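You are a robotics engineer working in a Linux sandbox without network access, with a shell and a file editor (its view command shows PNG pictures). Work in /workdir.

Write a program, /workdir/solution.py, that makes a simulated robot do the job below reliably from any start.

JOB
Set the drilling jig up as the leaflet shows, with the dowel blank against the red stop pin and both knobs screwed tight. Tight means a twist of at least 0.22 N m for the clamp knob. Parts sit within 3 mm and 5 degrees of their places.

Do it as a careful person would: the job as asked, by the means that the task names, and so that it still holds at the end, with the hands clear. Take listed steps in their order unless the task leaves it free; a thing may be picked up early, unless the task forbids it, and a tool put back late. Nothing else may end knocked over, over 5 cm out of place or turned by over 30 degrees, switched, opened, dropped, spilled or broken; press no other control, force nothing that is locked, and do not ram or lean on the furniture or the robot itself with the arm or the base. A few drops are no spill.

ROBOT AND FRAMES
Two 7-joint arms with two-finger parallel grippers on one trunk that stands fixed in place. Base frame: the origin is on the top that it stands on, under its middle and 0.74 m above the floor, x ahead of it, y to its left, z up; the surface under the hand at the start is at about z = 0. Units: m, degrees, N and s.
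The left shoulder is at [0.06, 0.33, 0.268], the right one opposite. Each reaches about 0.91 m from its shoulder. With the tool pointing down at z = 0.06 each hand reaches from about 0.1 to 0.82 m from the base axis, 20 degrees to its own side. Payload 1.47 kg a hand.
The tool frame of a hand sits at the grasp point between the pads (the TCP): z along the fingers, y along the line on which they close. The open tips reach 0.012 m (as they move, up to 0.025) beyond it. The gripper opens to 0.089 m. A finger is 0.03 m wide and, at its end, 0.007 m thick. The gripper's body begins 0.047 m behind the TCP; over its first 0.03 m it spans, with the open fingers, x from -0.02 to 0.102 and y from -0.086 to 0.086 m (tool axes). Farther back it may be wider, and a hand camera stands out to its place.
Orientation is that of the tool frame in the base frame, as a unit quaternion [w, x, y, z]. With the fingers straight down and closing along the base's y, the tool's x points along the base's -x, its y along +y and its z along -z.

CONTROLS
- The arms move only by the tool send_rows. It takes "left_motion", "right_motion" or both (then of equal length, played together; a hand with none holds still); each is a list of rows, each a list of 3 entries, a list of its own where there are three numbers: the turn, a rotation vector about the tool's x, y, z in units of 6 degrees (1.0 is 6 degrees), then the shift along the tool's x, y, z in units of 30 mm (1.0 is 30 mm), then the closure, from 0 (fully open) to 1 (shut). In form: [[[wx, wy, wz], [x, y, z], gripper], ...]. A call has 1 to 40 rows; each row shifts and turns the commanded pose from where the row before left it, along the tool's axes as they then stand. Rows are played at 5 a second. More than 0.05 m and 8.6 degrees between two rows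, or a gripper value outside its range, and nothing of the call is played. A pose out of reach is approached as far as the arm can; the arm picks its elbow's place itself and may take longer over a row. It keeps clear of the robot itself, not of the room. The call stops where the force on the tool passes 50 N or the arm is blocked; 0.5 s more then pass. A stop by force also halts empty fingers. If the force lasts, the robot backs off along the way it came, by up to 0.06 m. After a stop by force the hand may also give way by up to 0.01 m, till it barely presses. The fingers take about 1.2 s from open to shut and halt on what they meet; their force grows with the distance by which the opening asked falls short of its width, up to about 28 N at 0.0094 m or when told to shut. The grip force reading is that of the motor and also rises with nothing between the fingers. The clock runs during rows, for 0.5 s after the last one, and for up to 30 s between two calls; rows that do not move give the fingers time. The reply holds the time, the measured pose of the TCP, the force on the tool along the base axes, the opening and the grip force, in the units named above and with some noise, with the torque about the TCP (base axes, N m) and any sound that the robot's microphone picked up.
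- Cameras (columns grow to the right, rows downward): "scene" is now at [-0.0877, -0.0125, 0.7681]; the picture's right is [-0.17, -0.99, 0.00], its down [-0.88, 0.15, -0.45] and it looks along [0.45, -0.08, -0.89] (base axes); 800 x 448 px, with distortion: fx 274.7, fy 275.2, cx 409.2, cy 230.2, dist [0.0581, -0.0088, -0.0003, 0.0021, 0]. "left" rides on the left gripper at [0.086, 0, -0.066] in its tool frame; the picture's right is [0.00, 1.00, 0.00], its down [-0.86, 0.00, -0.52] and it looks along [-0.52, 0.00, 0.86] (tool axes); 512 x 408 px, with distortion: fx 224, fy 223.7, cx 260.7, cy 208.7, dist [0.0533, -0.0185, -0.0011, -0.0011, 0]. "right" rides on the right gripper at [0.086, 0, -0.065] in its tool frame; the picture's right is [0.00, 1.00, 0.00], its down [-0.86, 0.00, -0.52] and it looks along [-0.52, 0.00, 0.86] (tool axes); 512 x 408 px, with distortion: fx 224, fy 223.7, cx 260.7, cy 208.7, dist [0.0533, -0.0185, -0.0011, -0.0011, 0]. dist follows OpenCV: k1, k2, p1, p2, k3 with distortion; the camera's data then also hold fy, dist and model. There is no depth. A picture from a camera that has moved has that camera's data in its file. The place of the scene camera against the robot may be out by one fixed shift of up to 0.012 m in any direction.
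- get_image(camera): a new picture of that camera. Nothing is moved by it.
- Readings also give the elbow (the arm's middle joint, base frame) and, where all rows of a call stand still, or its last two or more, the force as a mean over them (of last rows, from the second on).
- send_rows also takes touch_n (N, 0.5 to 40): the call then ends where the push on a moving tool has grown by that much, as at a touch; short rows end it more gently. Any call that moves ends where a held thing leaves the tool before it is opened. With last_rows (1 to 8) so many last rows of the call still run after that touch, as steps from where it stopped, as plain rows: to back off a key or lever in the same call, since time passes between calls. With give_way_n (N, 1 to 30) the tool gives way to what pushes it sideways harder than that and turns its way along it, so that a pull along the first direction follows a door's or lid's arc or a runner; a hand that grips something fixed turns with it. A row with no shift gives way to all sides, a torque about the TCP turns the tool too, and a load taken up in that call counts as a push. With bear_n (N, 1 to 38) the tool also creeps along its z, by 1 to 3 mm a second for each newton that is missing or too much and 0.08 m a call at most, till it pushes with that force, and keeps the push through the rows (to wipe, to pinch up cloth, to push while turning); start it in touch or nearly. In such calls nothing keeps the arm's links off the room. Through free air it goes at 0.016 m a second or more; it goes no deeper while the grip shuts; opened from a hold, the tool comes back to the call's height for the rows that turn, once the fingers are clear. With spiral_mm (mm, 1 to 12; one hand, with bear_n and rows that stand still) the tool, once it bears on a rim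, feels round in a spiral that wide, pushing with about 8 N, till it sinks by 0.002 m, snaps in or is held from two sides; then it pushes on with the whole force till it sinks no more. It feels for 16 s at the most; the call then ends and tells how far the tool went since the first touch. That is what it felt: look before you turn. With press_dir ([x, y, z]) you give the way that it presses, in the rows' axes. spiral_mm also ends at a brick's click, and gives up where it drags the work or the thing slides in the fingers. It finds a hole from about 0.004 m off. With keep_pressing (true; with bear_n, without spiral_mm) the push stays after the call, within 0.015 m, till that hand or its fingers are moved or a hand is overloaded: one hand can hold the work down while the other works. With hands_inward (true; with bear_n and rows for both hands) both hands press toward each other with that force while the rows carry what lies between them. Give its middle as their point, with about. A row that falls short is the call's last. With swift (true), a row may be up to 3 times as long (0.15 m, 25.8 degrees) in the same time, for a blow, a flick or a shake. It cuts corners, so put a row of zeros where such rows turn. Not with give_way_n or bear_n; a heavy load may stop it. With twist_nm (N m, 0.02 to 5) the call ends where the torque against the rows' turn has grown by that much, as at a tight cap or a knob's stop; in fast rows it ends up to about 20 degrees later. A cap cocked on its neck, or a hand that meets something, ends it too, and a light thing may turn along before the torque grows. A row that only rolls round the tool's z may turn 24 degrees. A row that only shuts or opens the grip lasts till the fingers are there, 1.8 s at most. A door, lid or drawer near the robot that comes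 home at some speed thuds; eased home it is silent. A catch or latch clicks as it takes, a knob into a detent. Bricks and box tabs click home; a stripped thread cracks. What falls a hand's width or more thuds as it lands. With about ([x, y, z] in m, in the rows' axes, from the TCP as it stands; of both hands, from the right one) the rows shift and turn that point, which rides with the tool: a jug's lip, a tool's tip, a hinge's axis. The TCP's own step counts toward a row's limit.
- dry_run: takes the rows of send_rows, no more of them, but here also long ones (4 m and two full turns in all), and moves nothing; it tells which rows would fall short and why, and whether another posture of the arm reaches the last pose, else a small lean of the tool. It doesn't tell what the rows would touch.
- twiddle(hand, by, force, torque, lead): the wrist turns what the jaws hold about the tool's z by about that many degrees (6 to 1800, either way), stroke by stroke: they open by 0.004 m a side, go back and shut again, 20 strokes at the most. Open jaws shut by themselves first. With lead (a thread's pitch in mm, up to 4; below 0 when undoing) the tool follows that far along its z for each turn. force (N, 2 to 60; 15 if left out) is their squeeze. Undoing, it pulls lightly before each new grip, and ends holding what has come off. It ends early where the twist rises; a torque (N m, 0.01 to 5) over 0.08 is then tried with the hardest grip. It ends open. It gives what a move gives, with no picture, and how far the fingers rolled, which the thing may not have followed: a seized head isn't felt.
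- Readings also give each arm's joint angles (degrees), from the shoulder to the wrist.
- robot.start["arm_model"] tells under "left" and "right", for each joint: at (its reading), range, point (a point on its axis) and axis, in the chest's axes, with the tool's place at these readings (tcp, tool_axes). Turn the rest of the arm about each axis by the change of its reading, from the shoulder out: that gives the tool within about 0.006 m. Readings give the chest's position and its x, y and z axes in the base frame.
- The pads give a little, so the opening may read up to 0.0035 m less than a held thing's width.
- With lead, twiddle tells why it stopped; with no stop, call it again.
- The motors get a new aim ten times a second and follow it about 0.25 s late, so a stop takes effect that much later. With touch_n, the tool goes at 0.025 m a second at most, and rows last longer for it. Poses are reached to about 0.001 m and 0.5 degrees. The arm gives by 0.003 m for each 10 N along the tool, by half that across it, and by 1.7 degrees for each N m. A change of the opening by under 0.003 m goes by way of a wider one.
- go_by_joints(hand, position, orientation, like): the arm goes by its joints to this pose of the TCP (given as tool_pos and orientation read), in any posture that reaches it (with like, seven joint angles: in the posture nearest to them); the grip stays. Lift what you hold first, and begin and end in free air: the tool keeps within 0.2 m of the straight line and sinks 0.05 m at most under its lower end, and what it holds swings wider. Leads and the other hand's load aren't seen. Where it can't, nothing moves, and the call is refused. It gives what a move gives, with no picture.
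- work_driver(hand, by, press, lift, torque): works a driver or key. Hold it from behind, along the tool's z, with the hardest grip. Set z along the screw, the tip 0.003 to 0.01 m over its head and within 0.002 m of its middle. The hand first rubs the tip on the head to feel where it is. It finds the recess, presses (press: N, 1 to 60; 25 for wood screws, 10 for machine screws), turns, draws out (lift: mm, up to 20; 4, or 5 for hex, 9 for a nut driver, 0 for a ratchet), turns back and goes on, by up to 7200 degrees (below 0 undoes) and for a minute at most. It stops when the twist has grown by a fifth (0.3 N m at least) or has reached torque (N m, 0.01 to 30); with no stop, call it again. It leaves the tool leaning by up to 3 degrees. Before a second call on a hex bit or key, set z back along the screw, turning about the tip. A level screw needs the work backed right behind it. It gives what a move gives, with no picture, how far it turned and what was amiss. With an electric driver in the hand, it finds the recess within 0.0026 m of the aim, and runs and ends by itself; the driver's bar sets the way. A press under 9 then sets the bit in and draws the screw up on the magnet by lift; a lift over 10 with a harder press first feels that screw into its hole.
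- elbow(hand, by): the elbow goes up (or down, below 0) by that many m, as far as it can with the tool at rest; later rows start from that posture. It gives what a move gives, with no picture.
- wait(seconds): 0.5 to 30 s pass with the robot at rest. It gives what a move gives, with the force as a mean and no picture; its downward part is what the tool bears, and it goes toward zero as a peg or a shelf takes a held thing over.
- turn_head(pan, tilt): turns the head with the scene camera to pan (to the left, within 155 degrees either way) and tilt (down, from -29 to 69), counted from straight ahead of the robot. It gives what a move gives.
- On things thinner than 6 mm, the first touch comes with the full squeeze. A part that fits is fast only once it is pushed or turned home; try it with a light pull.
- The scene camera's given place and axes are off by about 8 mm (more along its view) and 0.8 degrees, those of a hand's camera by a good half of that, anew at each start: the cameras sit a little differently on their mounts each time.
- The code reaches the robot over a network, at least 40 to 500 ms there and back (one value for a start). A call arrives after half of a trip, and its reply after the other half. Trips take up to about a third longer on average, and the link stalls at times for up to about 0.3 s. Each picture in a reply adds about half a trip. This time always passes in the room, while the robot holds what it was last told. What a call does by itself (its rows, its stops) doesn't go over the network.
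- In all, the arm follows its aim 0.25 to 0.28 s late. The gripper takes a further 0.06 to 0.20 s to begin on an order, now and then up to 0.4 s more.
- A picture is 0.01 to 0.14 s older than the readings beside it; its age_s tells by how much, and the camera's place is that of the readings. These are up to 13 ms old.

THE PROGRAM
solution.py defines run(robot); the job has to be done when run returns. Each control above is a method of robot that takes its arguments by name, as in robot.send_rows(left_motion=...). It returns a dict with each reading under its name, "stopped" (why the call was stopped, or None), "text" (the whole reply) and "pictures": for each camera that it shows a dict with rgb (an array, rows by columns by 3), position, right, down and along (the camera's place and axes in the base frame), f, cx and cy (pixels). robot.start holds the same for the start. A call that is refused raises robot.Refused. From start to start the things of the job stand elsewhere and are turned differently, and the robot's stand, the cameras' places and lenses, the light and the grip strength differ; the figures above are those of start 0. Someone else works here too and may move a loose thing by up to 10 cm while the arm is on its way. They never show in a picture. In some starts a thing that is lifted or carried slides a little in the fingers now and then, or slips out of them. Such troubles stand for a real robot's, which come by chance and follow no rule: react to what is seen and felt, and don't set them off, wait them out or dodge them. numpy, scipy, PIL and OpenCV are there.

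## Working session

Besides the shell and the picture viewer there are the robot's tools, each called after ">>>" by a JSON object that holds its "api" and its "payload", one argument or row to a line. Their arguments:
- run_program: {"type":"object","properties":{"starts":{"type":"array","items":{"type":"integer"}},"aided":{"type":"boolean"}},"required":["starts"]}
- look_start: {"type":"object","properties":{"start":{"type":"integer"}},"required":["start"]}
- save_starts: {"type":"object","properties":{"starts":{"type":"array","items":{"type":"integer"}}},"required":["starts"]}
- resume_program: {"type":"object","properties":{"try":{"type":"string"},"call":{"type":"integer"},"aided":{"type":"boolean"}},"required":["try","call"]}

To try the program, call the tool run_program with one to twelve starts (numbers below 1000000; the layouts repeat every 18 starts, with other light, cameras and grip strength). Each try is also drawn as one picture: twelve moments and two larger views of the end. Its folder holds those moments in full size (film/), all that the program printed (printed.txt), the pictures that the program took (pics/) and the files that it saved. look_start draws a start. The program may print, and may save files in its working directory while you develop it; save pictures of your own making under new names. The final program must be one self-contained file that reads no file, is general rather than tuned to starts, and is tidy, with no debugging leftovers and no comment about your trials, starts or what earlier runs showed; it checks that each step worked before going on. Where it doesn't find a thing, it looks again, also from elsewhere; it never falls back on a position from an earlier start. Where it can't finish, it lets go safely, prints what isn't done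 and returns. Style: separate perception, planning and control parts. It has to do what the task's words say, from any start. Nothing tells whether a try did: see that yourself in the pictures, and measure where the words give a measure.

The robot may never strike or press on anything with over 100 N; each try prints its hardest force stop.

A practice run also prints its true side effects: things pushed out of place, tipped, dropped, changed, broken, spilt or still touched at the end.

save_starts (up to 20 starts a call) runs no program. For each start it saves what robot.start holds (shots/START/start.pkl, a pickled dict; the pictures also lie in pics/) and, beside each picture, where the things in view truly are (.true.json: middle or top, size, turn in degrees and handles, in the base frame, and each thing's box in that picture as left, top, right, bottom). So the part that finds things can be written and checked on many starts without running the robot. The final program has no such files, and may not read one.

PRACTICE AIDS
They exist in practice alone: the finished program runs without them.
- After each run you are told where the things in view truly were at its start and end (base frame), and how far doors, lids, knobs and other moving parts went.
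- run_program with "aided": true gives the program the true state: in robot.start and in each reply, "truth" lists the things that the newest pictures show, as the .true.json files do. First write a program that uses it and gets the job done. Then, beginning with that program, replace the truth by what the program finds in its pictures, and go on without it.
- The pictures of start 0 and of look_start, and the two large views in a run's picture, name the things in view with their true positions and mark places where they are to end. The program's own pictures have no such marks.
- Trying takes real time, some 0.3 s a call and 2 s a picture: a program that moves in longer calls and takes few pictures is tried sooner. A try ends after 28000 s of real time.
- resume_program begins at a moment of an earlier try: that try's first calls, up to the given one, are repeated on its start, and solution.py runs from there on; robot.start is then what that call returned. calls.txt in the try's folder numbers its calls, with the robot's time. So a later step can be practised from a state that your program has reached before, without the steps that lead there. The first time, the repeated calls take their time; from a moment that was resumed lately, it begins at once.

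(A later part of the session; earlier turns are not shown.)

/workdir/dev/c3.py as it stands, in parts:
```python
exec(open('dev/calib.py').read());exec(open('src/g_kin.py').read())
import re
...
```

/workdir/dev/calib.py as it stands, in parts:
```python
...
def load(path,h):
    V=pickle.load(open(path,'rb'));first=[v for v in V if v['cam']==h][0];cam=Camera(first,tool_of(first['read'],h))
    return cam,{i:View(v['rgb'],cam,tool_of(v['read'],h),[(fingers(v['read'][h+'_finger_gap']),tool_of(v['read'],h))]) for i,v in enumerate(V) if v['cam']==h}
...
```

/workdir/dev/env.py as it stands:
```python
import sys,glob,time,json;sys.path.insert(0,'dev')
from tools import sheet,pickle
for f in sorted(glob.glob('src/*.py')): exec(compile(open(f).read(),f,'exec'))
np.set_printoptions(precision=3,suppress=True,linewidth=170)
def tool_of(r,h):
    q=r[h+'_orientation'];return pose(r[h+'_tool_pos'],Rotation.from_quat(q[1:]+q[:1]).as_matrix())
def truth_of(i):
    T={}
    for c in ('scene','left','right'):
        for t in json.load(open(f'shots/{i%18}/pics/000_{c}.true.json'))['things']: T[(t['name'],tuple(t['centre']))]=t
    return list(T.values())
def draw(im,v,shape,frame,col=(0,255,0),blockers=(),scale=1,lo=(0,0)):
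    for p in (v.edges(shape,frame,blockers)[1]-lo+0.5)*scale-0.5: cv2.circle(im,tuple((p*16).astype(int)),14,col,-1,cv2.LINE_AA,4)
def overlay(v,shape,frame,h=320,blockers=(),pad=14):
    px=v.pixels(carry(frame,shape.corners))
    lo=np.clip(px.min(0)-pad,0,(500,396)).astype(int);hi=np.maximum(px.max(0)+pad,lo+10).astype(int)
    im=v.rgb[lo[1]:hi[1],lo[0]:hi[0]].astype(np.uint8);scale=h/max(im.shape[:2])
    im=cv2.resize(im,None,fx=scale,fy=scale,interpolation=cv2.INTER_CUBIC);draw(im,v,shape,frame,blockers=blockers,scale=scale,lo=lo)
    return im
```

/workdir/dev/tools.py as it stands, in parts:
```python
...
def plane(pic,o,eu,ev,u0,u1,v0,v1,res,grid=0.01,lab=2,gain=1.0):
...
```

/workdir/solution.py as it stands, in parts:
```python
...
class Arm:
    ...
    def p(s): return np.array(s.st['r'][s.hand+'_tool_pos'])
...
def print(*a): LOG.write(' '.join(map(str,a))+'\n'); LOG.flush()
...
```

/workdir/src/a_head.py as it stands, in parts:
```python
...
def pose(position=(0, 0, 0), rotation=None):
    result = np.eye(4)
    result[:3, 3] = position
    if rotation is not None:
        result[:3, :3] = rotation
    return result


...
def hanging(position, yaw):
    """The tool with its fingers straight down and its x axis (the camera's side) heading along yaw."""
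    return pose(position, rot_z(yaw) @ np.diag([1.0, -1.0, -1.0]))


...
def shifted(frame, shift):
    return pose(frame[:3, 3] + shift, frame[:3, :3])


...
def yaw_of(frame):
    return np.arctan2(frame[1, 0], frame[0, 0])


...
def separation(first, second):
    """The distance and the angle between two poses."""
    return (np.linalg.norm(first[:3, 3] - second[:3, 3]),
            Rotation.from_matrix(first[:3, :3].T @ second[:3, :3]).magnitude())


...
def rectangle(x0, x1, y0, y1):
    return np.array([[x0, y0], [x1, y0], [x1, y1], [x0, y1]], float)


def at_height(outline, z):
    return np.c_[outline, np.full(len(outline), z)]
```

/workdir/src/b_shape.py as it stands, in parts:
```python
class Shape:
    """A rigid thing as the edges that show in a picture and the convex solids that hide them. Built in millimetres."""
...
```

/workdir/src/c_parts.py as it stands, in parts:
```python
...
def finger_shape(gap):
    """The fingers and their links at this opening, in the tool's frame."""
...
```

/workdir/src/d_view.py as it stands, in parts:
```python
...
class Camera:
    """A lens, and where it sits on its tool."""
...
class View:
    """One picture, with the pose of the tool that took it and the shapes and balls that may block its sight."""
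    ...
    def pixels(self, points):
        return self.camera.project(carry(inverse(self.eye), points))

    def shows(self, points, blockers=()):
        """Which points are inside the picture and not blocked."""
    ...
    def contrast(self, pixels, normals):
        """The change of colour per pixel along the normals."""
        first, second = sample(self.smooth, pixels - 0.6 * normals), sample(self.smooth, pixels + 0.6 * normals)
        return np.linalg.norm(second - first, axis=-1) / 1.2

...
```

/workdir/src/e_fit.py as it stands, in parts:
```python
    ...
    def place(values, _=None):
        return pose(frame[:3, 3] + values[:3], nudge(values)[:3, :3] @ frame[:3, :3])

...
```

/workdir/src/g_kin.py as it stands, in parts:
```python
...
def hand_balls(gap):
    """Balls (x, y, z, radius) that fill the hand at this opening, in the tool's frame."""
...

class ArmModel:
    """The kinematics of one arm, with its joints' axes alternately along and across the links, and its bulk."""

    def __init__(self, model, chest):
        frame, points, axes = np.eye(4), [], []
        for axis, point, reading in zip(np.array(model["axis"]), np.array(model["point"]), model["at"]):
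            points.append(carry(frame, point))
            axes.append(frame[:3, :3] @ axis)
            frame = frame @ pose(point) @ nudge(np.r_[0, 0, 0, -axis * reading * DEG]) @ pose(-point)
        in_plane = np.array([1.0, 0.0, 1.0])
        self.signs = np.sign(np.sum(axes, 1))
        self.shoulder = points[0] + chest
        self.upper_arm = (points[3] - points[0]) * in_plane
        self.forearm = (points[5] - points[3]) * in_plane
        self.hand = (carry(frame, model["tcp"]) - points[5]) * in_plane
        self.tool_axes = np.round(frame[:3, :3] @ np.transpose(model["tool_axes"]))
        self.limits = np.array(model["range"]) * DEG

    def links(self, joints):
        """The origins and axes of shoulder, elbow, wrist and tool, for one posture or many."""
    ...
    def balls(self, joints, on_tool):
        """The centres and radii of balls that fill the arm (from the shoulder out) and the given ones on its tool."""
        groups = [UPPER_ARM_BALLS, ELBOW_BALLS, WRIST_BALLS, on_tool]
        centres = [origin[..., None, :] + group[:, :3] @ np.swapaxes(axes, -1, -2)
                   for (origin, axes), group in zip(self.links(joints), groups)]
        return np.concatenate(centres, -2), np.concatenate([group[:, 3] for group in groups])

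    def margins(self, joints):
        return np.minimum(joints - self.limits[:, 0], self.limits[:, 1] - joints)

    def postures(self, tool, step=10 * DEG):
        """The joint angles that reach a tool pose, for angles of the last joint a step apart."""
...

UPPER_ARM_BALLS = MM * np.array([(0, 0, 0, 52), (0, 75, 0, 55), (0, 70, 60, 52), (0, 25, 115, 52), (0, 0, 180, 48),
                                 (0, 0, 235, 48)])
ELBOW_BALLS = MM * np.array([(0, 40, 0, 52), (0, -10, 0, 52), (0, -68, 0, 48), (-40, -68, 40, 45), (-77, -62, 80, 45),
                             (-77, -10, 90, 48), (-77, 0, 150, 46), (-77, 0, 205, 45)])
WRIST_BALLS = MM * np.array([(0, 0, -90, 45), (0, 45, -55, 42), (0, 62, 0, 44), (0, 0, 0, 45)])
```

```bash
cd /workdir && python3 - <<'E'
s=open('src/g_kin.py').read()
s=s.replace('''        """The centres and radii of balls that fill the arm (from the shoulder out) and the given ones on its tool."""
        groups = [UPPER_ARM_BALLS, ELBOW_BALLS, WRIST_BALLS, on_tool]
        centres = [origin[..., None, :] + group[:, :3] @ np.swapaxes(axes, -1, -2)
                   for (origin, axes), group in zip(self.links(joints), groups)]
        return np.concatenate(centres, -2), np.concatenate([group[:, 3] for group in groups])
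''','''        """The balls that fill the arm, from the shoulder out, and then the given ones that ride on its tool."""
        groups = [UPPER_ARM_BALLS, ELBOW_BALLS, WRIST_BALLS, on_tool]
        return np.concatenate([moved_balls(group, *link) for link, group in zip(self.links(joints), groups)], -2)
''')
s=s.replace('''class ArmModel:''','''def moved_balls(balls, origin, axes):
    centres = origin[..., None, :] + balls[:, :3] @ np.swapaxes(axes, -1, -2)
    return np.concatenate([centres, np.broadcast_to(balls[:, 3:], centres.shape[:-1] + (1,))], -1)


def ball_gaps(balls, others):
    """The free distance from each ball to the nearest of the others."""
    squares = (np.sum(balls[..., :3] ** 2, -1)[..., None] + np.sum(others[..., None, :, :3] ** 2, -1)
               - 2 * balls[..., :3] @ np.swapaxes(others[..., :3], -1, -2))
    return np.min(np.sqrt(np.maximum(squares, 0)) - others[..., None, :, 3], -1) - balls[..., 3]


class ArmModel:''')
s=s.replace('''        self.limits = np.array(model["range"]) * DEG
''','''        self.limits = np.array(model["range"]) * DEG
        self.column = COLUMN_BALLS + np.r_[self.shoulder[:2], 0, 0]
''')
s=s.replace('''UPPER_ARM_BALLS = ''','''COLUMN_BALLS = MM * np.array([(0, 0, 0, 66), (0, 0, 50, 53), (0, 0, 90, 53), (0, 0, 130, 53), (0, 0, 170, 53),
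                              (0, 0, 215, 53)])
UPPER_ARM_BALLS = ''')
s=s.replace("[UPPER_ARM_BALLS, ","[UPPER_ARM_BALLS, ")
s+='''FIRST_WRIST_BALL = len(UPPER_ARM_BALLS) + len(ELBOW_BALLS)
'''
open('src/g_kin.py','w').write(s)
E
cat > src/h_plan.py <<'E'


def solids_of(shape, frame, margin):
    """The shape's convex solids at this pose, grown by a margin, each as the normals and offsets of its faces."""
    return [(normals @ frame[:3, :3].T, offsets + normals @ frame[:3, :3].T @ frame[:3, 3] + margin)
            for normals, offsets in shape.solids]


def behind(normal, offset):
    """The solid that fills everything behind a plane."""
    return np.array([normal], float), np.array([offset])


class Planner:
    """Chooses postures and ways for one arm among convex solids and the balls that fill the other arm."""

    def __init__(self, arm, solids, other_arm):
        self.arm, self.other_arm = arm, other_arm
        self.normals, self.offsets = (np.concatenate(column) for column in zip(*solids))
        self.firsts = np.cumsum([0] + [len(offsets) for _, offsets in solids[:-1]])

    def gaps(self, balls):
        """The free distance round each ball; the bigger ones are less sure of their place."""
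        heights = balls[..., :3] @ self.normals.T - self.offsets
        room = np.maximum.reduceat(heights, self.firsts, -1).min(-1) - balls[..., 3]
        unsure = np.interp(balls[..., 3], [0.015, 0.045], [0, 0.01])
        return np.minimum(room, ball_gaps(balls, self.other_arm) - 0.03) - unsure

    def clearance(self, joints, on_tool):
        """The free distance round each ball of the arm, from the room and from the arm's own first links."""
        balls = self.arm.balls(joints, on_tool)
        gaps, outer = self.gaps(balls), balls[..., FIRST_WRIST_BALL:, :]
        own = np.minimum(ball_gaps(outer, self.arm.column), ball_gaps(outer, balls[..., :len(UPPER_ARM_BALLS), :]))
        gaps[..., FIRST_WRIST_BALL:] = np.minimum(gaps[..., FIRST_WRIST_BALL:], own - 0.008)
        return gaps

    def strain(self, joints):
        """How awkward postures are: near a joint's end, with the elbow swung aside, or with it close to something."""
        cramped = np.maximum(1 - self.arm.margins(joints) / EASY_MARGINS, 0)
        shoulder, elbow, wrist, _ = (origin for origin, _ in self.arm.links(joints))
        sideways = np.cross(wrist - shoulder, UP)
        swing = np.sum((elbow - shoulder) * sideways, -1) / (np.linalg.norm(sideways, axis=-1) + 1e-6)
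        room = self.clearance(joints, np.zeros((0, 4)))[..., 2:].min(-1)
        return (6 * np.sum(cramped ** 2, -1) + 8 * np.abs(swing) + 10 * np.maximum(0.4 - elbow[..., 2], 0)
                + 0.4 * np.abs(joints[..., 2]) + 0.25 * np.abs(joints[..., 4]) + 30 * np.maximum(0.04 - room, 0))

    def stance(self, tools, on_tool, near=None):
        """The cost and the postures of the easiest way for the tool to pass through nearby poses, or None."""
        spare = min(self.gaps(moved_balls(on_tool, tool[:3, 3], tool[:3, :3])).min() for tool in tools)
        if spare < 0:
            return None
        costs, chains = None, []
        for tool in tools:
            joints = self.arm.postures(tool, 5 * DEG)
            joints = joints[self.arm.margins(joints).min(1) > 4 * DEG]
            joints = joints[self.clearance(joints, on_tool[on_tool[:, 3] > 0.01]).min(1) > 0]
            if not len(joints):
                return None
            strain = self.strain(joints) / len(tools)
            if costs is None:
                costs, chains = strain + (0 if near is None else effort(joints, near)), joints[:, None]
            else:
                steps = np.abs(joints[:, None] - chains[:, -1]).max(2)
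                total = costs + np.where(steps < 40 * DEG, 0.5 * steps, np.inf)
                costs = total.min(1) + strain
                chains = np.concatenate([chains[total.argmin(1)], joints[:, None]], 1)
        cost = costs.min() + 200 * max(0.006 - spare, 0)
        return (cost, chains[costs.argmin()]) if np.isfinite(cost) else None

    def route(self, start, goal, on_tool):
        """Postures that lead from start to goal in straight lines of the joints, or None."""
        pinched = [np.minimum(self.clearance(end, on_tool) - 1 * MM, 0) for end in (start, goal)]

        def free(first, last):
            joints = np.linspace(first, last, int(np.abs(last - first) @ SWEEP / 0.012) + 2)
            allowed = [np.maximum(1 - effort(joints, end) / 0.4, 0)[:, None] ** 0.2 * depth
                       for end, depth in zip((start, goal), pinched)]
            return np.all(self.clearance(joints, on_tool) >= np.minimum(*allowed))

        if free(start, goal):
            return [goal]
        chance, trees = np.random.default_rng(0), [[[start]], [[goal]]]
        for attempt in range(1500):
            grown, other = trees[attempt % 2], trees[1 - attempt % 2]
            wish = start + chance.random() * (goal - start) + chance.normal(size=7) * min(0.1 + attempt / 200, 1.2)
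            wish = np.clip(wish, self.arm.limits[:, 0] + 6 * DEG, self.arm.limits[:, 1] - 6 * DEG)
            branch = min(grown, key=lambda way: effort(way[-1], wish))
            tip = branch[-1] + (wish - branch[-1]) * min(1, chance.uniform(0.1, 0.5) / effort(wish, branch[-1]))
            if free(branch[-1], tip):
                grown.append(branch + [tip])
                facing = min(other, key=lambda way: effort(way[-1], tip))
                if free(tip, facing[-1]):
                    way, short = (grown[-1] + facing[::-1])[::1 - 2 * (attempt % 2)], [0]
                    while short[-1] < len(way) - 1:
                        short.append(next(index for index in range(len(way) - 1, short[-1], -1)
                                          if index == short[-1] + 1 or free(way[short[-1]], way[index])))
                    return [way[index] for index in short[1:]]
        return None


EASY_MARGINS = DEG * np.array([25, 20, 25, 16, 30, 20, 45])
SWEEP = np.array([0.45, 0.45, 0.3, 0.4, 0.2, 0.25, 0.08])


def effort(joints, others):
    """About how far the arm sweeps between postures."""
    return np.abs(joints - others) @ SWEEP
E
cat > src/i_hand.py <<'E'


# ======================================================================================================================
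# Control
# ======================================================================================================================

FULL_GAP = 0.0887


class Trouble(Exception):
    """A move or a look didn't come off as planned."""


class Hand:
    """One arm with its gripper and camera. Both hands share one dictionary with the latest readings."""

    def __init__(self, robot, readings, side):
        self.robot, self.readings, self.side = robot, readings, side
        self.arm = ArmModel(readings["arm_model"][side], np.array(readings["chest position"]))
        self.camera = Camera(readings["pictures"][side], self.tool)
        self.closure = 0.0

    def reading(self, name):
        return np.array(self.readings[f"{self.side}_{name}"], float)

    @property
    def tool(self):
        return pose(self.reading("tool_pos"), Rotation.from_quat(np.roll(self.reading("orientation"), -1)).as_matrix())

    @property
    def joints(self):
        return self.reading("joint angles") * DEG

    @property
    def gap(self):
        return float(self.reading("finger_gap"))

    def call(self, control, **arguments):
        """Runs one of the robot's controls, and tells why it stopped early, if it did."""
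        try:
            reply = getattr(self.robot, control)(**arguments)
        except self.robot.Refused as refusal:
            raise Trouble(f"the {self.side} arm refused a move: {refusal}") from None
        self.readings.update(reply)
        return reply["stopped"]

    def send(self, rows, **options):
        """Plays rows of turn (rad) and shift (m) in the tool's axes, with the present closure."""
        rows = [[list(row[3:] / (6 * DEG)), list(row[:3] / 0.03), self.closure] for row in np.array(rows, float)]
        return self.call("send_rows", **{f"{self.side}_motion": rows}, **options)

    def rest(self, rows=2):
        self.send(np.zeros((rows, 6)))

    def rows_to(self, target, shares):
        """Rows that take the tool along the straight way to the target, through these shares of it."""
        start = self.tool
        turn = Rotation.from_matrix(start[:3, :3].T @ target[:3, :3]).as_rotvec()
        shift = start[:3, :3].T @ (target[:3, 3] - start[:3, 3])
        return [(share - before) * np.r_[Rotation.from_rotvec(-before * turn).apply(shift), turn]
                for before, share in zip(np.r_[0, shares], shares)]

    def glide(self, target, step=0.02):
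        """Moves the tool straight to the target through free air, easing in and out."""
        distance, angle = separation(self.tool, target)
        count = int(np.ceil(1.6 * max(distance / step, angle / (7 * DEG)))) + 1
        shares = (1 - np.cos(np.linspace(0, np.pi, min(count, 38) + 1)[1:])) / 2
        stopped = self.send(self.rows_to(target, shares) + [np.zeros(6)] * 2)
        if stopped or separation(self.tool, target)[0] > 6 * MM:
            raise Trouble(f"the {self.side} hand didn't get to its place ({stopped})")

    def settle(self, target):
        """Brings the tool to the target, and takes out what the arm's play leaves over."""
        for _ in range(3):
            distance, angle = separation(self.tool, target)
            if distance < 0.2 * MM and angle < 0.2 * DEG:
                break
            self.glide(target)

    def feel(self, target, step, force):
        """Moves the tool straight toward the target by so much a row, and tells whether it touched something."""
        while True:
            count = max(int(np.ceil(separation(self.tool, target)[0] / step)), 1)
            rows = self.rows_to(target, np.arange(1, count + 1) / count) + [np.zeros(6)]
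            if self.send(rows[:40], touch_n=force):
                return True
            if count < 40:
                return False

    def swing(self, route):
        """Goes by the joints through the postures, in legs so short that the arm can only take the planned way."""
        for start, goal in zip([self.joints] + route, route):
            legs = int(np.ceil(np.max(np.abs(goal - start) / LONGEST_LEG)))
            for joints in np.linspace(start, goal, legs + 1)[1:]:
                tool = self.arm.tool(joints)
                stopped = self.call("go_by_joints", hand=self.side, position=list(tool[:3, 3]), like=list(joints / DEG),
                                    orientation=list(np.roll(Rotation.from_matrix(tool[:3, :3]).as_quat(), 1)))
                if stopped:
                    raise Trouble(f"the {self.side} arm was stopped on its way ({stopped})")
        self.rest()

    def open_to(self, gap):
        self.closure = float(np.clip(1 - gap / FULL_GAP, 0, 1))
        self.rest(3)

    def shut(self):
        self.closure = 1.0
        self.rest(4)


LONGEST_LEG = DEG * np.array([45, 35, 45, 35, 60, 50, 200])
E
cat > dev/build.py <<'E'
import glob,sys,re
final='final' in sys.argv
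extra=[a for a in sys.argv[1:] if a.endswith('.py')]
s=''.join(open(f).read() for f in sorted(glob.glob('src/*.py')))
if final: s=''.join(l for l in s.splitlines(True) if not l.rstrip().endswith('#dbg'))
else: s+=''.join(open(f).read() for f in extra)+open('dev/tail.py').read()
open('solution.py','w').write(s)
compile(s,'solution.py','exec')
print(len(s.splitlines()),'lines; longest',max(map(len,s.splitlines())))
E
cat > dev/tail.py <<'E'


# ---- development only: recording of calls and log ----
import pickle as _pickle, time as _time, traceback as _tb
np.set_printoptions(precision=2, suppress=True, linewidth=200)
_FILES = {}
def dbg(*a):
    if 'log' in _FILES: _FILES['log'].write(' '.join(map(str, a)) + '\n'); _FILES['log'].flush()
    elif _FILES.get('echo'): print(*a)
def fmt(f):
    r = Rotation.from_matrix(f[:3, :3]).as_euler('ZYX', degrees=True)
    return '[%.1f %.1f %.1f | %.1f %.1f %.1f]' % (*(f[:3, 3] * 1000), *r)
def _pack(reply):
    out = dict(reply)
    out['pictures'] = {c: dict(p, rgb=cv2.imencode('.png', np.asarray(p['rgb']))[1].tobytes()) for c, p in reply.get('pictures', {}).items()}
    return out
class _Recorder:
    def __init__(self, robot):
        self.robot, self.start, self.Refused, self.n = robot, robot.start, robot.Refused, 0
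        self.file = open('calls.pkl', 'wb'); _pickle.dump(('start', {}, _pack(robot.start)), self.file)
        self.cpu = _time.process_time()
    def __getattr__(self, name):
        def control(**k):
            self.n += 1
            cpu = _time.process_time() - self.cpu
            try: r = getattr(self.robot, name)(**k)
            except self.Refused as e:
                _pickle.dump((name, k, str(e)), self.file); self.file.flush(); dbg('  #%d' % self.n, name, 'REFUSED', e, np.round(k.get('like', []))); raise
            _pickle.dump((name, k, _pack(r)), self.file); self.file.flush()
            side = k.get('hand') or k.get('camera') or ('left' if 'left_motion' in k else 'right')
            o = {a: b for a, b in k.items() if a not in ('hand', 'camera', 'left_motion', 'right_motion', 'position', 'orientation', 'like')}
            line = '  #%d %s %s' % (self.n, name[:5], side[0].upper())
            if cpu > 1: line += ' cpu%.0f' % cpu
            if side + '_tool_pos' in r:
                q = r[side + '_orientation']
                J = np.array(r[side + '_joint angles'])
                line += ' t%.0f %s gap%.1f F%s M%s J%s' % (r['time_s'], fmt(pose(r[side + '_tool_pos'], Rotation.from_quat(q[1:] + q[:1]).as_matrix())), r[side + '_finger_gap'] * 1000, r[side + '_wrist_force'], r[side + '_ft_torque'], np.round(J).astype(int).tolist())
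                if 'like' in k and np.abs(J - k['like']).max() > 6: line += ' OFF%s' % np.round(J - k['like'])
                if side + '_motion' in k: line += ' n%d' % len(k[side + '_motion'])
            line = line.replace(', ', ' ')
            notes = [l for l in r['text'].split('\n') if l.split(':')[0] not in r and l != r.get('stopped')] if name != 'get_image' else []
            dbg(line, o or '', 'STOP ' + r['stopped'] if r.get('stopped') else '', notes or '', {a: b for a, b in r.items() if 'sound' in a or 'heard' in a} or '')
            self.cpu = _time.process_time()
            return r
        return control
_run = run
def run(robot):
    _FILES['log'] = open('log.txt', 'w')
    t = _time.time()
    try: _run(_Recorder(robot))
    except Exception: dbg(_tb.format_exc()); print(_tb.format_exc()[-600:])
    dbg('real s', round(_time.time() - t), 'cpu', round(_time.process_time()))
E
cat > dev/x1.py <<'E'


def find_wall(view):
    ys, xs = np.arange(-0.41, -1.0, -0.002), np.arange(0.1, 0.6, 0.005)
    P = at_height(np.stack(np.meshgrid(xs, ys), -1).reshape(-1, 2), 0)
    px = view.pixels(P); st = view.pixels(P + (1e-4, 0, 0)) - px; n = st[:, ::-1] * (1, -1) / (np.linalg.norm(st, axis=1, keepdims=True) + 1e-12)
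    seen = view.shows(P).reshape(len(ys), -1); e = view.contrast(px, n).reshape(len(ys), -1)
    prof = np.array([np.percentile(a[b], 35) if b.sum() > 30 else 0 for a, b in zip(e, seen)])
    return ys[np.argmax(prof > 4)]


def run(robot):
    readings = dict(robot.start)
    H = {s: Hand(robot, readings, s) for s in ('left', 'right')}
    R, L = H['right'], H['left']
    v = View(readings['pictures']['right']['rgb'], R.camera, R.tool, [(finger_shape(R.gap), R.tool)], np.vstack([R.arm.column, R.arm.balls(R.joints, hand_balls(R.gap))[:14]]))
    wall = find_wall(v); dbg('wall', wall)
    block = Shape(); block.block(rectangle(400, 1000, -1000, 1000), 0, 265)
    solids = [behind((0, 1, 0), wall + 0.01), behind((0, 0, 1), 0.11), behind((-1, 0, 0), -0.6)] + solids_of(block, np.eye(4), 0.005) + solids_of(STAND, np.eye(4), 0.01)
    def go(h, tools):
        o = L if h is R else R
        P = Planner(h.arm, solids, np.vstack([o.arm.column, o.arm.balls(o.joints, hand_balls(o.gap))]))
        B = hand_balls(h.gap)
        c = [s for s in (P.stance([t], B, h.joints) for t in tools) if s]
        if not c: dbg('no stance', fmt(tools[0])); return False
        cost, chain = min(c, key=lambda s: s[0])
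        route = P.route(h.joints, chain[0], B)
        dbg('go', h.side, fmt(h.arm.tool(chain[0])), 'cost %.2f' % cost, np.round(chain[0] / DEG), 'route', route and len(route))
        if not route: return False
        try: h.swing(route)
        except Trouble as e: dbg('TROUBLE', e); return False
        return True
    def look(h, p, z, yaw):
        tools = []
        for d in (0, -20, 20):
            a = (yaw + d) * DEG
            for ang in (15, 0, 30):
                off = (z + 0.066) * np.tan(ang * DEG) - 0.086
                tools.append(hanging((p[0] + off * np.cos(a), p[1] + off * np.sin(a), z), a))
            if go(h, tools[-3:-2]) or go(h, tools[-2:]):
                robot.get_image(camera=h.side); return
    go(L, [hanging((0.30, 0.36, 0.32), 0)])
    d = [t for t in readings['truth'] if t['name'] == 'dowel blank'][0]['centre']
    b = np.array([d[0] - 0.12, d[1]])
    for dx, dy, z, yaw in [(0.1, 0, 0.3, 0), (-0.08, 0, 0.3, 0), (0, 0.16, 0.3, -90), (0, -0.05, 0.3, 90), (0.05, -0.27, 0.3, 90), (-0.1, -0.27, 0.3, 0), (0, 0, 0.16, 90), (0, 0, 0.16, 0), (0, 0, 0.16, -90), (0, 0, 0.16, -140)]:
        look(R, b + (dx, dy), z, yaw)
    go(R, [hanging((0.34, -0.33, 0.32), 0)])
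    for dx, dy, z, yaw in [(0.05, 0.25, 0.3, 0), (0, 0.05, 0.3, 90), (0, 0, 0.16, 90), (0, 0, 0.16, 0), (0, 0, 0.16, -90), (0, 0, 0.16, -170)]:
        look(L, b + (dx, dy), z, yaw)
E
python3 dev/build.py dev/x1.py
cat > dev/fake.py <<'E'
# kinematic stand-in for the robot, to catch errors before a try
class Fake:
    class Refused(Exception): pass
    def __init__(s,i):
        s.start=pickle.load(open(f'shots/{i}/start.pkl','rb'));s.start['truth']=truth_of(i);s.r=dict(s.start)
        s.M={h:ArmModel(s.start['arm_model'][h],np.array(s.start['chest position'])) for h in('left','right')}
    def go_by_joints(s,hand,position,orientation,like):
        s.r.update({hand+'_tool_pos':position,hand+'_orientation':orientation,hand+'_joint angles':like});return dict(s.r)
    def send_rows(s,**k): return dict(s.r)
    def get_image(s,camera): return dict(s.r)
E
cat > tmp/t.py <<'E'
exec(open('dev/env.py').read());exec(open('dev/fake.py').read());exec(open('dev/x1.py').read())
def fmt(f): return str((f[:3,3]*1000).round())+'%.0f'%(yaw_of(f)/DEG)
for i in (12,13):
    dbg=print
    t=time.time();run(Fake(i));print(i,time.time()-t)
E
python3 tmp/t.py
```

```text
955 lines; longest 268
wall -0.466
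go left [300. 360. 320.]0 cost 0.98 [ -7. -47.   0. 140.   0.  87.  -7.] route 1
go right [413. -49. 300.]0 cost 1.03 [ 39.  -5.   0. 111.   0.  74.  39.] route 2
go right [233. -49. 300.]0 cost 2.70 [  5. -41.  39. 131.  25.  83.  33.] route 1
go right [301.  99. 300.]-90 cost 2.67 [-42. -19.  92. 102.  20.  78. 136.] route 1
go right [301. -87. 300.]90 cost 2.57 [ -2. -35.  37. 130.  20.  80. -65.] route 1
go right [ 351. -307.  300.]90 cost 1.08 [-16. -39.  15. 138.   9.  80. -96.] route 1
go right [ 213. -319.  300.]0 cost 1.53 [ -9. -69.   6. 151.   6.  98.  -6.] route 1
go right [301. -74. 160.]90 cost 2.00 [  5. -23.  41. 146.  19.  53. -58.] route 2
go right [276. -49. 160.]0 cost 1.51 [ 10. -23.  41. 146.  19.  53.  38.] route 1
go right [301. -24. 160.]-90 cost 1.08 [ 25. -11.  26. 140.   6.  51. 137.] route 1
go right [320. -33. 160.]-140 cost 4.08 [  2.  31.  65. 107. 148. -62.  39.] route 2
go right [ 340. -330.  320.]0 cost 2.95 [-10. -40.   7. 136.   4.  84.  -5.] route 2
go left [363. 201. 300.]-0 cost 0.52 [ 23. -29.   0. 132.   0.  77.  23.] route 1
go left [301.  13. 300.]90 cost 1.08 [ 53. -16.   0. 121.   0.  74. 143.] route 1
go left [301. -74. 160.]90 cost 1.43 [ 59.   5.   0. 123.  -0.  52. 149.] route 1
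go left [276. -49. 160.]-0 cost 0.55 [ 60.  -1.   0. 130.   0.  51.  60.] route 1
go left [301. -24. 160.]-90 cost 0.19 [ 56.  -3.   0. 132.   0.  51. -34.] route 1
go left [326. -45. 160.]-170 cost 0.69 [  55.    3.    0.  125.   -0.   52. -115.] route 1
12 1.287379264831543
wall -0.7780000000000002
go left [300. 360. 320.]0 cost 1.30 [ -7. -47.   0. 140.  -0.  87.  -7.] route 1
go right [ 348. -341.  300.]0 cost 0.82 [ -2. -38.  -0. 138.  -0.  80.  -2.] route 1
go right [ 168. -341.  300.]0 cost 0.77 [ -6. -78.   0. 152.   0. 106.  -6.] route 1
go right [ 236. -193.  300.]-90 cost 0.87 [ 38. -52.  -0. 145.   0.  87. 128.] route 1
go right [ 236. -379.  300.]90 cost 0.87 [ -16.  -61.   -0.  149.   -0.   93. -106.] route 1
go right [ 286. -599.  300.]90 cost 1.11 [ -50.  -25.    0.  129.    0.   76. -140.] route 1
go right [ 148. -611.  300.]-0 cost 0.44 [-73. -37.  -0. 137.  -0.  79. -73.] route 1
go right [ 236. -366.  160.]90 cost 2.68 [ -12.  -66.   -0.  173.   -0.   73. -102.] route 1
go right [ 211. -341.  160.]-0 cost 3.58 [ -4. -78.  -0. 176.  -0.  81.  -4.] route 1
go right [ 236. -316.  160.]-90 cost 2.14 [  5. -67.  -0. 174.  -0.  74.  95.] route 1
go right [ 255. -325.  160.]-140 cost 1.57 [  2. -60.  -0. 171.   0.  69. 142.] route 1
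go right [ 340. -330.  320.]0 cost 0.69 [ -0. -39.  -0. 136.  -0.  84.   0.] route 1
go left [298. -91. 300.]-0 cost 1.31 [ 61.   1.  -0. 104.   0.  75.  61.] route 1
no stance [ 236. -279.  300.]90
no stance [ 236. -377.  300.]90
no stance [ 240. -280.  300.]70
no stance [ 207. -372.  300.]70
no stance [ 232. -280.  300.]110
no stance [ 265. -372.  300.]110
no stance [ 236. -366.  160.]90
no stance [ 236. -427.  160.]90
no stance [ 227. -365.  160.]70
no stance [ 207. -422.  160.]70
no stance [ 245. -365.  160.]110
no stance [ 265. -422.  160.]110
no stance [ 211. -341.  160.]0
no stance [ 150. -341.  160.]0
no stance [ 212. -332.  160.]-20
no stance [ 155. -312.  160.]-20
no stance [ 212. -350.  160.]20
no stance [ 155. -370.  160.]20
no stance [ 236. -316.  160.]-90
no stance [ 236. -255.  160.]-90
no stance [ 245. -317.  160.]-110
no stance [ 265. -260.  160.]-110
no stance [ 227. -317.  160.]-70
no stance [ 207. -260.  160.]-70
no stance [ 261. -337.  160.]-170
no stance [ 321. -326.  160.]-170
no stance [ 261. -345.  160.]170
no stance [ 321. -356.  160.]170
no stance [ 258. -328.  160.]-150
no stance [ 310. -298.  160.]-150
13 0.2538743019104004
```

```bash
cd /workdir && python3 - <<'E'
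s=open('dev/x1.py').read()
s=s.replace("    go(R, [hanging((0.34, -0.33, 0.32), 0)])\n","""    if go(R, [hanging((b[0], b[1] - 0.1, 0.2), 0)]):
        t0 = R.tool
        try:
            R.glide(shifted(t0, (0, 0, -0.06))); R.rest(10); R.settle(shifted(t0, (0, 0, -0.06))); R.glide(t0)
        except Trouble as e: dbg('TROUBLE', e)
    for a in (-80, -60, -40, -20, -8, 0):
        if go(R, [hanging(R.arm.shoulder * (1, 1, 0) + (0.27 * np.cos(a * DEG), 0.27 * np.sin(a * DEG), 0.38), a * DEG)]): break
""").replace("wall + 0.01","wall + 0.003")
open('dev/x1.py','w').write(s)
E
python3 dev/build.py dev/x1.py; python3 tmp/t.py | grep -c "no stance"
```

```text
961 lines; longest 268
30
```

>>> {"api": "run_program", "payload": {
  "starts": [12,13,2,7,5,15],
  "aided": true
}}

```text
start 12: the program ran to its end; ended at 99 s after 62 calls; force stops 0; side effects: none; picture: runs/005_start12/film.png
truly, at the start (base frame, m): grooved backer middle [0.346, 0.218, 0.015], turned -4.0 degrees; tail cradle middle [0.141, -0.23, 0.015], turned -151.0 degrees; stop pin middle [0.406, -0.231, 0.033], turned -71.0 degrees; dowel blank middle [0.421, -0.049, 0.028], turned -88.0 degrees; guide bridge middle [0.186, 0.214, 0.011], turned -4.0 degrees; drill bushing middle [0.334, -0.333, 0.016], turned 55.0 degrees; thick washer middle [0.196, -0.103, 0.004], turned 92.0 degrees; drill bushing middle [0.224, -0.354, 0.016], turned -166.0 degrees; thick washer middle [0.148, 0.028, 0.004], turned 59.0 degrees; clamp knob middle [0.304, -0.235, 0.009], turned 167.0 degrees; clamp knob middle [0.369, -0.399, 0.009], turned 91.0 degrees; pin stand middle [0.406, -0.231, 0.008], turned -71.0 degrees; drilling jig leaflet middle [0.567, -0.032, 0.133], turned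 -90.0 degrees; single dowel rest middle [0.421, -0.049, 0.009], turned -88.0 degrees; thumb nut middle [0.39, 0.371, 0.009], turned -90.0 degrees; small gear middle [0.32, 0.395, 0.02], turned -70.0 degrees
truly, at the end (base frame, m): grooved backer middle [0.346, 0.218, 0.015], turned -4.0 degrees; tail cradle middle [0.141, -0.23, 0.015], turned -151.0 degrees; stop pin middle [0.406, -0.231, 0.033], turned -71.0 degrees; dowel blank middle [0.421, -0.049, 0.028], turned -88.0 degrees; guide bridge middle [0.186, 0.214, 0.011], turned -4.0 degrees; drill bushing middle [0.334, -0.333, 0.016], turned 55.0 degrees; thick washer middle [0.196, -0.103, 0.004], turned 92.0 degrees; drill bushing middle [0.224, -0.354, 0.016], turned -166.0 degrees; thick washer middle [0.148, 0.028, 0.004], turned 59.0 degrees; clamp knob middle [0.304, -0.235, 0.009], turned 167.0 degrees; clamp knob middle [0.369, -0.399, 0.009], turned 91.0 degrees; single dowel rest middle [0.421, -0.049, 0.009], turned -88.0 degrees; drilling jig leaflet middle [0.567, -0.032, 0.133], turned -90.0 degrees; pin stand middle [0.406, -0.231, 0.008], turned -71.0 degrees; thumb nut middle [0.39, 0.371, 0.009], turned -90.0 degrees; thumb nut middle [0.25, 0.371, 0.009], turned -90.0 degrees

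start 13: the program ran to its end; ended at 93 s after 65 calls; force stops 0; side effects: none; picture: runs/005_start13/film.png
truly, at the start (base frame, m): grooved backer middle [0.436, -0.032, 0.015], turned -81.0 degrees; tail cradle middle [0.272, -0.69, 0.015], turned 170.0 degrees; stop pin middle [0.356, -0.564, 0.033], turned -104.0 degrees; dowel blank middle [0.356, -0.341, 0.028], turned -89.0 degrees; guide bridge middle [0.146, -0.052, 0.011], turned 102.0 degrees; drill bushing middle [0.108, -0.476, 0.016], turned 162.0 degrees; thick washer middle [0.046, -0.584, 0.004], turned -168.0 degrees; drill bushing middle [0.106, -0.229, 0.016], turned -18.0 degrees; thick washer middle [0.365, -0.657, 0.004], turned 82.0 degrees; clamp knob middle [0.214, -0.616, 0.009], turned -128.0 degrees; clamp knob middle [0.382, -0.723, 0.009], turned 151.0 degrees; thumb nut middle [0.34, 0.072, 0.009], turned -90.0 degrees; small gear middle [0.27, 0.096, 0.02], turned -70.0 degrees; thumb nut middle [0.2, 0.072, 0.009], turned -90.0 degrees; pin stand middle [0.356, -0.564, 0.008], turned -104.0 degrees; small gear middle [0.34, 0.143, 0.02], turned -50.0 degrees
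truly, at the end (base frame, m): grooved backer middle [0.436, -0.032, 0.015], turned -81.0 degrees; tail cradle middle [0.272, -0.69, 0.015], turned 170.0 degrees; stop pin middle [0.356, -0.564, 0.033], turned -104.0 degrees; dowel blank middle [0.356, -0.341, 0.028], turned -89.0 degrees; guide bridge middle [0.146, -0.052, 0.011], turned 102.0 degrees; drill bushing middle [0.108, -0.476, 0.016], turned 162.0 degrees; thick washer middle [0.046, -0.584, 0.004], turned -168.0 degrees; drill bushing middle [0.106, -0.229, 0.016], turned -18.0 degrees; thick washer middle [0.365, -0.657, 0.004], turned 82.0 degrees; clamp knob middle [0.214, -0.616, 0.009], turned -128.0 degrees; clamp knob middle [0.382, -0.723, 0.009], turned 151.0 degrees; single dowel rest middle [0.356, -0.341, 0.009], turned -89.0 degrees; drilling jig leaflet middle [0.509, -0.338, 0.133], turned -89.0 degrees; pin stand middle [0.356, -0.564, 0.008], turned -104.0 degrees; thumb nut middle [0.2, 0.072, 0.009], turned -90.0 degrees; thumb nut middle [0.34, 0.072, 0.009], turned -90.0 degrees

start 2: the program ran to its end; ended at 97 s after 64 calls; force stops 0; side effects: none; picture: runs/005_start2/film.png
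truly, at the start (base frame, m): grooved backer middle [0.443, 0.137, 0.015], turned -79.0 degrees; tail cradle middle [0.209, -0.143, 0.015], turned -62.0 degrees; stop pin middle [0.456, -0.231, 0.033], turned -100.0 degrees; dowel blank middle [0.46, -0.064, 0.028], turned -98.0 degrees; guide bridge middle [0.503, 0.246, 0.011], turned 94.0 degrees; thick washer middle [0.132, -0.181, 0.004], turned -47.0 degrees; drill bushing middle [0.548, -0.344, 0.016], turned 90.0 degrees; thick washer middle [0.348, -0.319, 0.004], turned -60.0 degrees; clamp knob middle [0.425, -0.355, 0.009], turned -69.0 degrees; clamp knob middle [0.331, -0.394, 0.009], turned 165.0 degrees; pin stand middle [0.456, -0.231, 0.008], turned -100.0 degrees; single dowel rest middle [0.46, -0.064, 0.009], turned -98.0 degrees; drilling jig leaflet middle [0.614, -0.058, 0.133], turned -90.0 degrees
truly, at the end (base frame, m): grooved backer middle [0.443, 0.137, 0.015], turned -79.0 degrees; tail cradle middle [0.209, -0.143, 0.015], turned -62.0 degrees; stop pin middle [0.456, -0.231, 0.033], turned -100.0 degrees; dowel blank middle [0.46, -0.064, 0.028], turned -98.0 degrees; guide bridge middle [0.503, 0.246, 0.011], turned 94.0 degrees; drill bushing middle [0.255, -0.452, 0.016], turned -5.0 degrees; thick washer middle [0.132, -0.181, 0.004], turned -47.0 degrees; drill bushing middle [0.548, -0.344, 0.016], turned 90.0 degrees; thick washer middle [0.348, -0.319, 0.004], turned -60.0 degrees; clamp knob middle [0.425, -0.355, 0.009], turned -69.0 degrees; clamp knob middle [0.331, -0.394, 0.009], turned 165.0 degrees; single dowel rest middle [0.46, -0.064, 0.009], turned -98.0 degrees; pin stand middle [0.456, -0.231, 0.008], turned -100.0 degrees; drilling jig leaflet middle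 [0.614, -0.058, 0.133], turned -90.0 degrees; thumb nut middle [0.3, 0.321, 0.009], turned -90.0 degrees; thumb nut middle [0.44, 0.321, 0.009], turned -90.0 degrees

start 7: the program ran to its end; ended at 87 s after 59 calls; force stops 0; side effects: none; picture: runs/005_start7/film.png
truly, at the start (base frame, m): grooved backer middle [0.43, 0.168, 0.015], turned 72.0 degrees; tail cradle middle [0.308, -0.311, 0.015], turned -64.0 degrees; stop pin middle [0.441, -0.401, 0.033], turned -77.0 degrees; dowel blank middle [0.45, -0.153, 0.028], turned -88.0 degrees; guide bridge middle [0.239, 0.151, 0.011], turned -157.0 degrees; drill bushing middle [0.566, -0.428, 0.016], turned -91.0 degrees; thick washer middle [0.207, -0.31, 0.004], turned 98.0 degrees; drill bushing middle [0.154, -0.43, 0.016], turned -122.0 degrees; thick washer middle [0.184, -0.242, 0.004], turned -53.0 degrees; clamp knob middle [0.214, -0.422, 0.009], turned -16.0 degrees; clamp knob middle [0.318, -0.4, 0.009], turned -152.0 degrees; pin stand middle [0.441, -0.401, 0.008], turned -77.0 degrees; single dowel rest middle [0.45, -0.153, 0.009], turned -88.0 degrees; drilling jig leaflet middle [0.617, -0.132, 0.133], turned -90.0 degrees
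truly, at the end (base frame, m): grooved backer middle [0.43, 0.168, 0.015], turned 72.0 degrees; tail cradle middle [0.308, -0.311, 0.015], turned -64.0 degrees; stop pin middle [0.441, -0.401, 0.033], turned -77.0 degrees; dowel blank middle [0.45, -0.153, 0.028], turned -88.0 degrees; guide bridge middle [0.239, 0.151, 0.011], turned -157.0 degrees; drill bushing middle [0.566, -0.428, 0.016], turned -91.0 degrees; thick washer middle [0.207, -0.31, 0.004], turned 98.0 degrees; drill bushing middle [0.154, -0.43, 0.016], turned -122.0 degrees; thick washer middle [0.184, -0.242, 0.004], turned -53.0 degrees; clamp knob middle [0.214, -0.422, 0.009], turned -16.0 degrees; clamp knob middle [0.318, -0.4, 0.009], turned -152.0 degrees; single dowel rest middle [0.45, -0.153, 0.009], turned -88.0 degrees; pin stand middle [0.441, -0.401, 0.008], turned -77.0 degrees; drilling jig leaflet middle [0.617, -0.132, 0.133], turned -90.0 degrees

start 5: the program ran to its end; ended at 73 s after 49 calls; force stops 0; side effects: none; picture: runs/005_start5/film.png
truly, at the start (base frame, m): grooved backer middle [0.416, 0.16, 0.015], turned -74.0 degrees; stop pin middle [0.459, -0.268, 0.033], turned -99.0 degrees; dowel blank middle [0.467, -0.04, 0.028], turned -80.0 degrees; guide bridge middle [0.236, 0.143, 0.011], turned -151.0 degrees; drill bushing middle [0.231, -0.29, 0.016], turned -128.0 degrees; thick washer middle [0.226, -0.143, 0.004], turned 13.0 degrees; drill bushing middle [0.519, -0.456, 0.016], turned -163.0 degrees; thick washer middle [0.225, -0.381, 0.004], turned -148.0 degrees; clamp knob middle [0.369, -0.436, 0.009], turned 2.0 degrees; clamp knob middle [0.324, -0.35, 0.009], turned 62.0 degrees; pin stand middle [0.459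, -0.268, 0.008], turned -99.0 degrees; drilling jig leaflet middle [0.617, -0.132, 0.133], turned -90.0 degrees; single dowel rest middle [0.467, -0.04, 0.009], turned -80.0 degrees
truly, at the end (base frame, m): grooved backer middle [0.416, 0.16, 0.015], turned -74.0 degrees; tail cradle middle [0.153, -0.411, 0.015], turned -25.0 degrees; stop pin middle [0.459, -0.268, 0.033], turned -99.0 degrees; dowel blank middle [0.467, -0.04, 0.028], turned -80.0 degrees; guide bridge middle [0.236, 0.143, 0.011], turned -151.0 degrees; drill bushing middle [0.231, -0.29, 0.016], turned -128.0 degrees; thick washer middle [0.226, -0.143, 0.004], turned 13.0 degrees; drill bushing middle [0.519, -0.456, 0.016], turned -163.0 degrees; thick washer middle [0.225, -0.381, 0.004], turned -148.0 degrees; clamp knob middle [0.369, -0.436, 0.009], turned 2.0 degrees; clamp knob middle [0.324, -0.35, 0.009], turned 62.0 degrees; single dowel rest middle [0.467, -0.04, 0.009], turned -80.0 degrees; pin stand middle [0.459, -0.268, 0.008], turned -99.0 degrees; drilling jig leaflet middle [0.617, -0.132, 0.133], turned -90.0 degrees; thumb nut middle [0.3, 0.271, 0.009], turned -90.0 degrees; thumb nut middle [0.44, 0.271, 0.009], turned -90.0 degrees

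start 15: the program ran to its end; ended at 60 s after 46 calls; force stops 0; side effects: none; picture: runs/005_start15/film.png
truly, at the start (base frame, m): grooved backer middle [0.521, 0.225, 0.015], turned -80.0 degrees; tail cradle middle [0.524, -0.416, 0.015], turned 157.0 degrees; stop pin middle [0.475, -0.281, 0.033], turned -82.0 degrees; dowel blank middle [0.464, -0.093, 0.028], turned -95.0 degrees; guide bridge middle [0.386, 0.196, 0.011], turned 173.0 degrees; drill bushing middle [0.189, 0.0, 0.016], turned -78.0 degrees; thick washer middle [0.182, -0.204, 0.004], turned -121.0 degrees; drill bushing middle [0.196, -0.147, 0.016], turned -142.0 degrees; thick washer middle [0.312, -0.294, 0.004], turned -88.0 degrees; clamp knob middle [0.238, -0.381, 0.009], turned -115.0 degrees; clamp knob middle [0.395, -0.289, 0.009], turned -128.0 degrees; pin stand middle [0.475, -0.281, 0.008], turned -82.0 degrees; drilling jig leaflet middle [0.617, -0.082, 0.133], turned -90.0 degrees; single dowel rest middle [0.464, -0.093, 0.009], turned -95.0 degrees
truly, at the end (base frame, m): grooved backer middle [0.521, 0.225, 0.015], turned -80.0 degrees; tail cradle middle [0.524, -0.416, 0.015], turned 157.0 degrees; stop pin middle [0.475, -0.281, 0.033], turned -82.0 degrees; dowel blank middle [0.464, -0.093, 0.028], turned -95.0 degrees; guide bridge middle [0.386, 0.196, 0.011], turned 173.0 degrees; drill bushing middle [0.189, 0.0, 0.016], turned -78.0 degrees; thick washer middle [0.182, -0.204, 0.004], turned -121.0 degrees; drill bushing middle [0.196, -0.147, 0.016], turned -142.0 degrees; thick washer middle [0.312, -0.294, 0.004], turned -88.0 degrees; clamp knob middle [0.238, -0.381, 0.009], turned -115.0 degrees; clamp knob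 middle [0.395, -0.289, 0.009], turned -128.0 degrees; single dowel rest middle [0.464, -0.093, 0.009], turned -95.0 degrees; pin stand middle [0.475, -0.281, 0.008], turned -82.0 degrees; drilling jig leaflet middle [0.617, -0.082, 0.133], turned -90.0 degrees; thumb nut middle [0.3, 0.321, 0.009], turned -90.0 degrees
```

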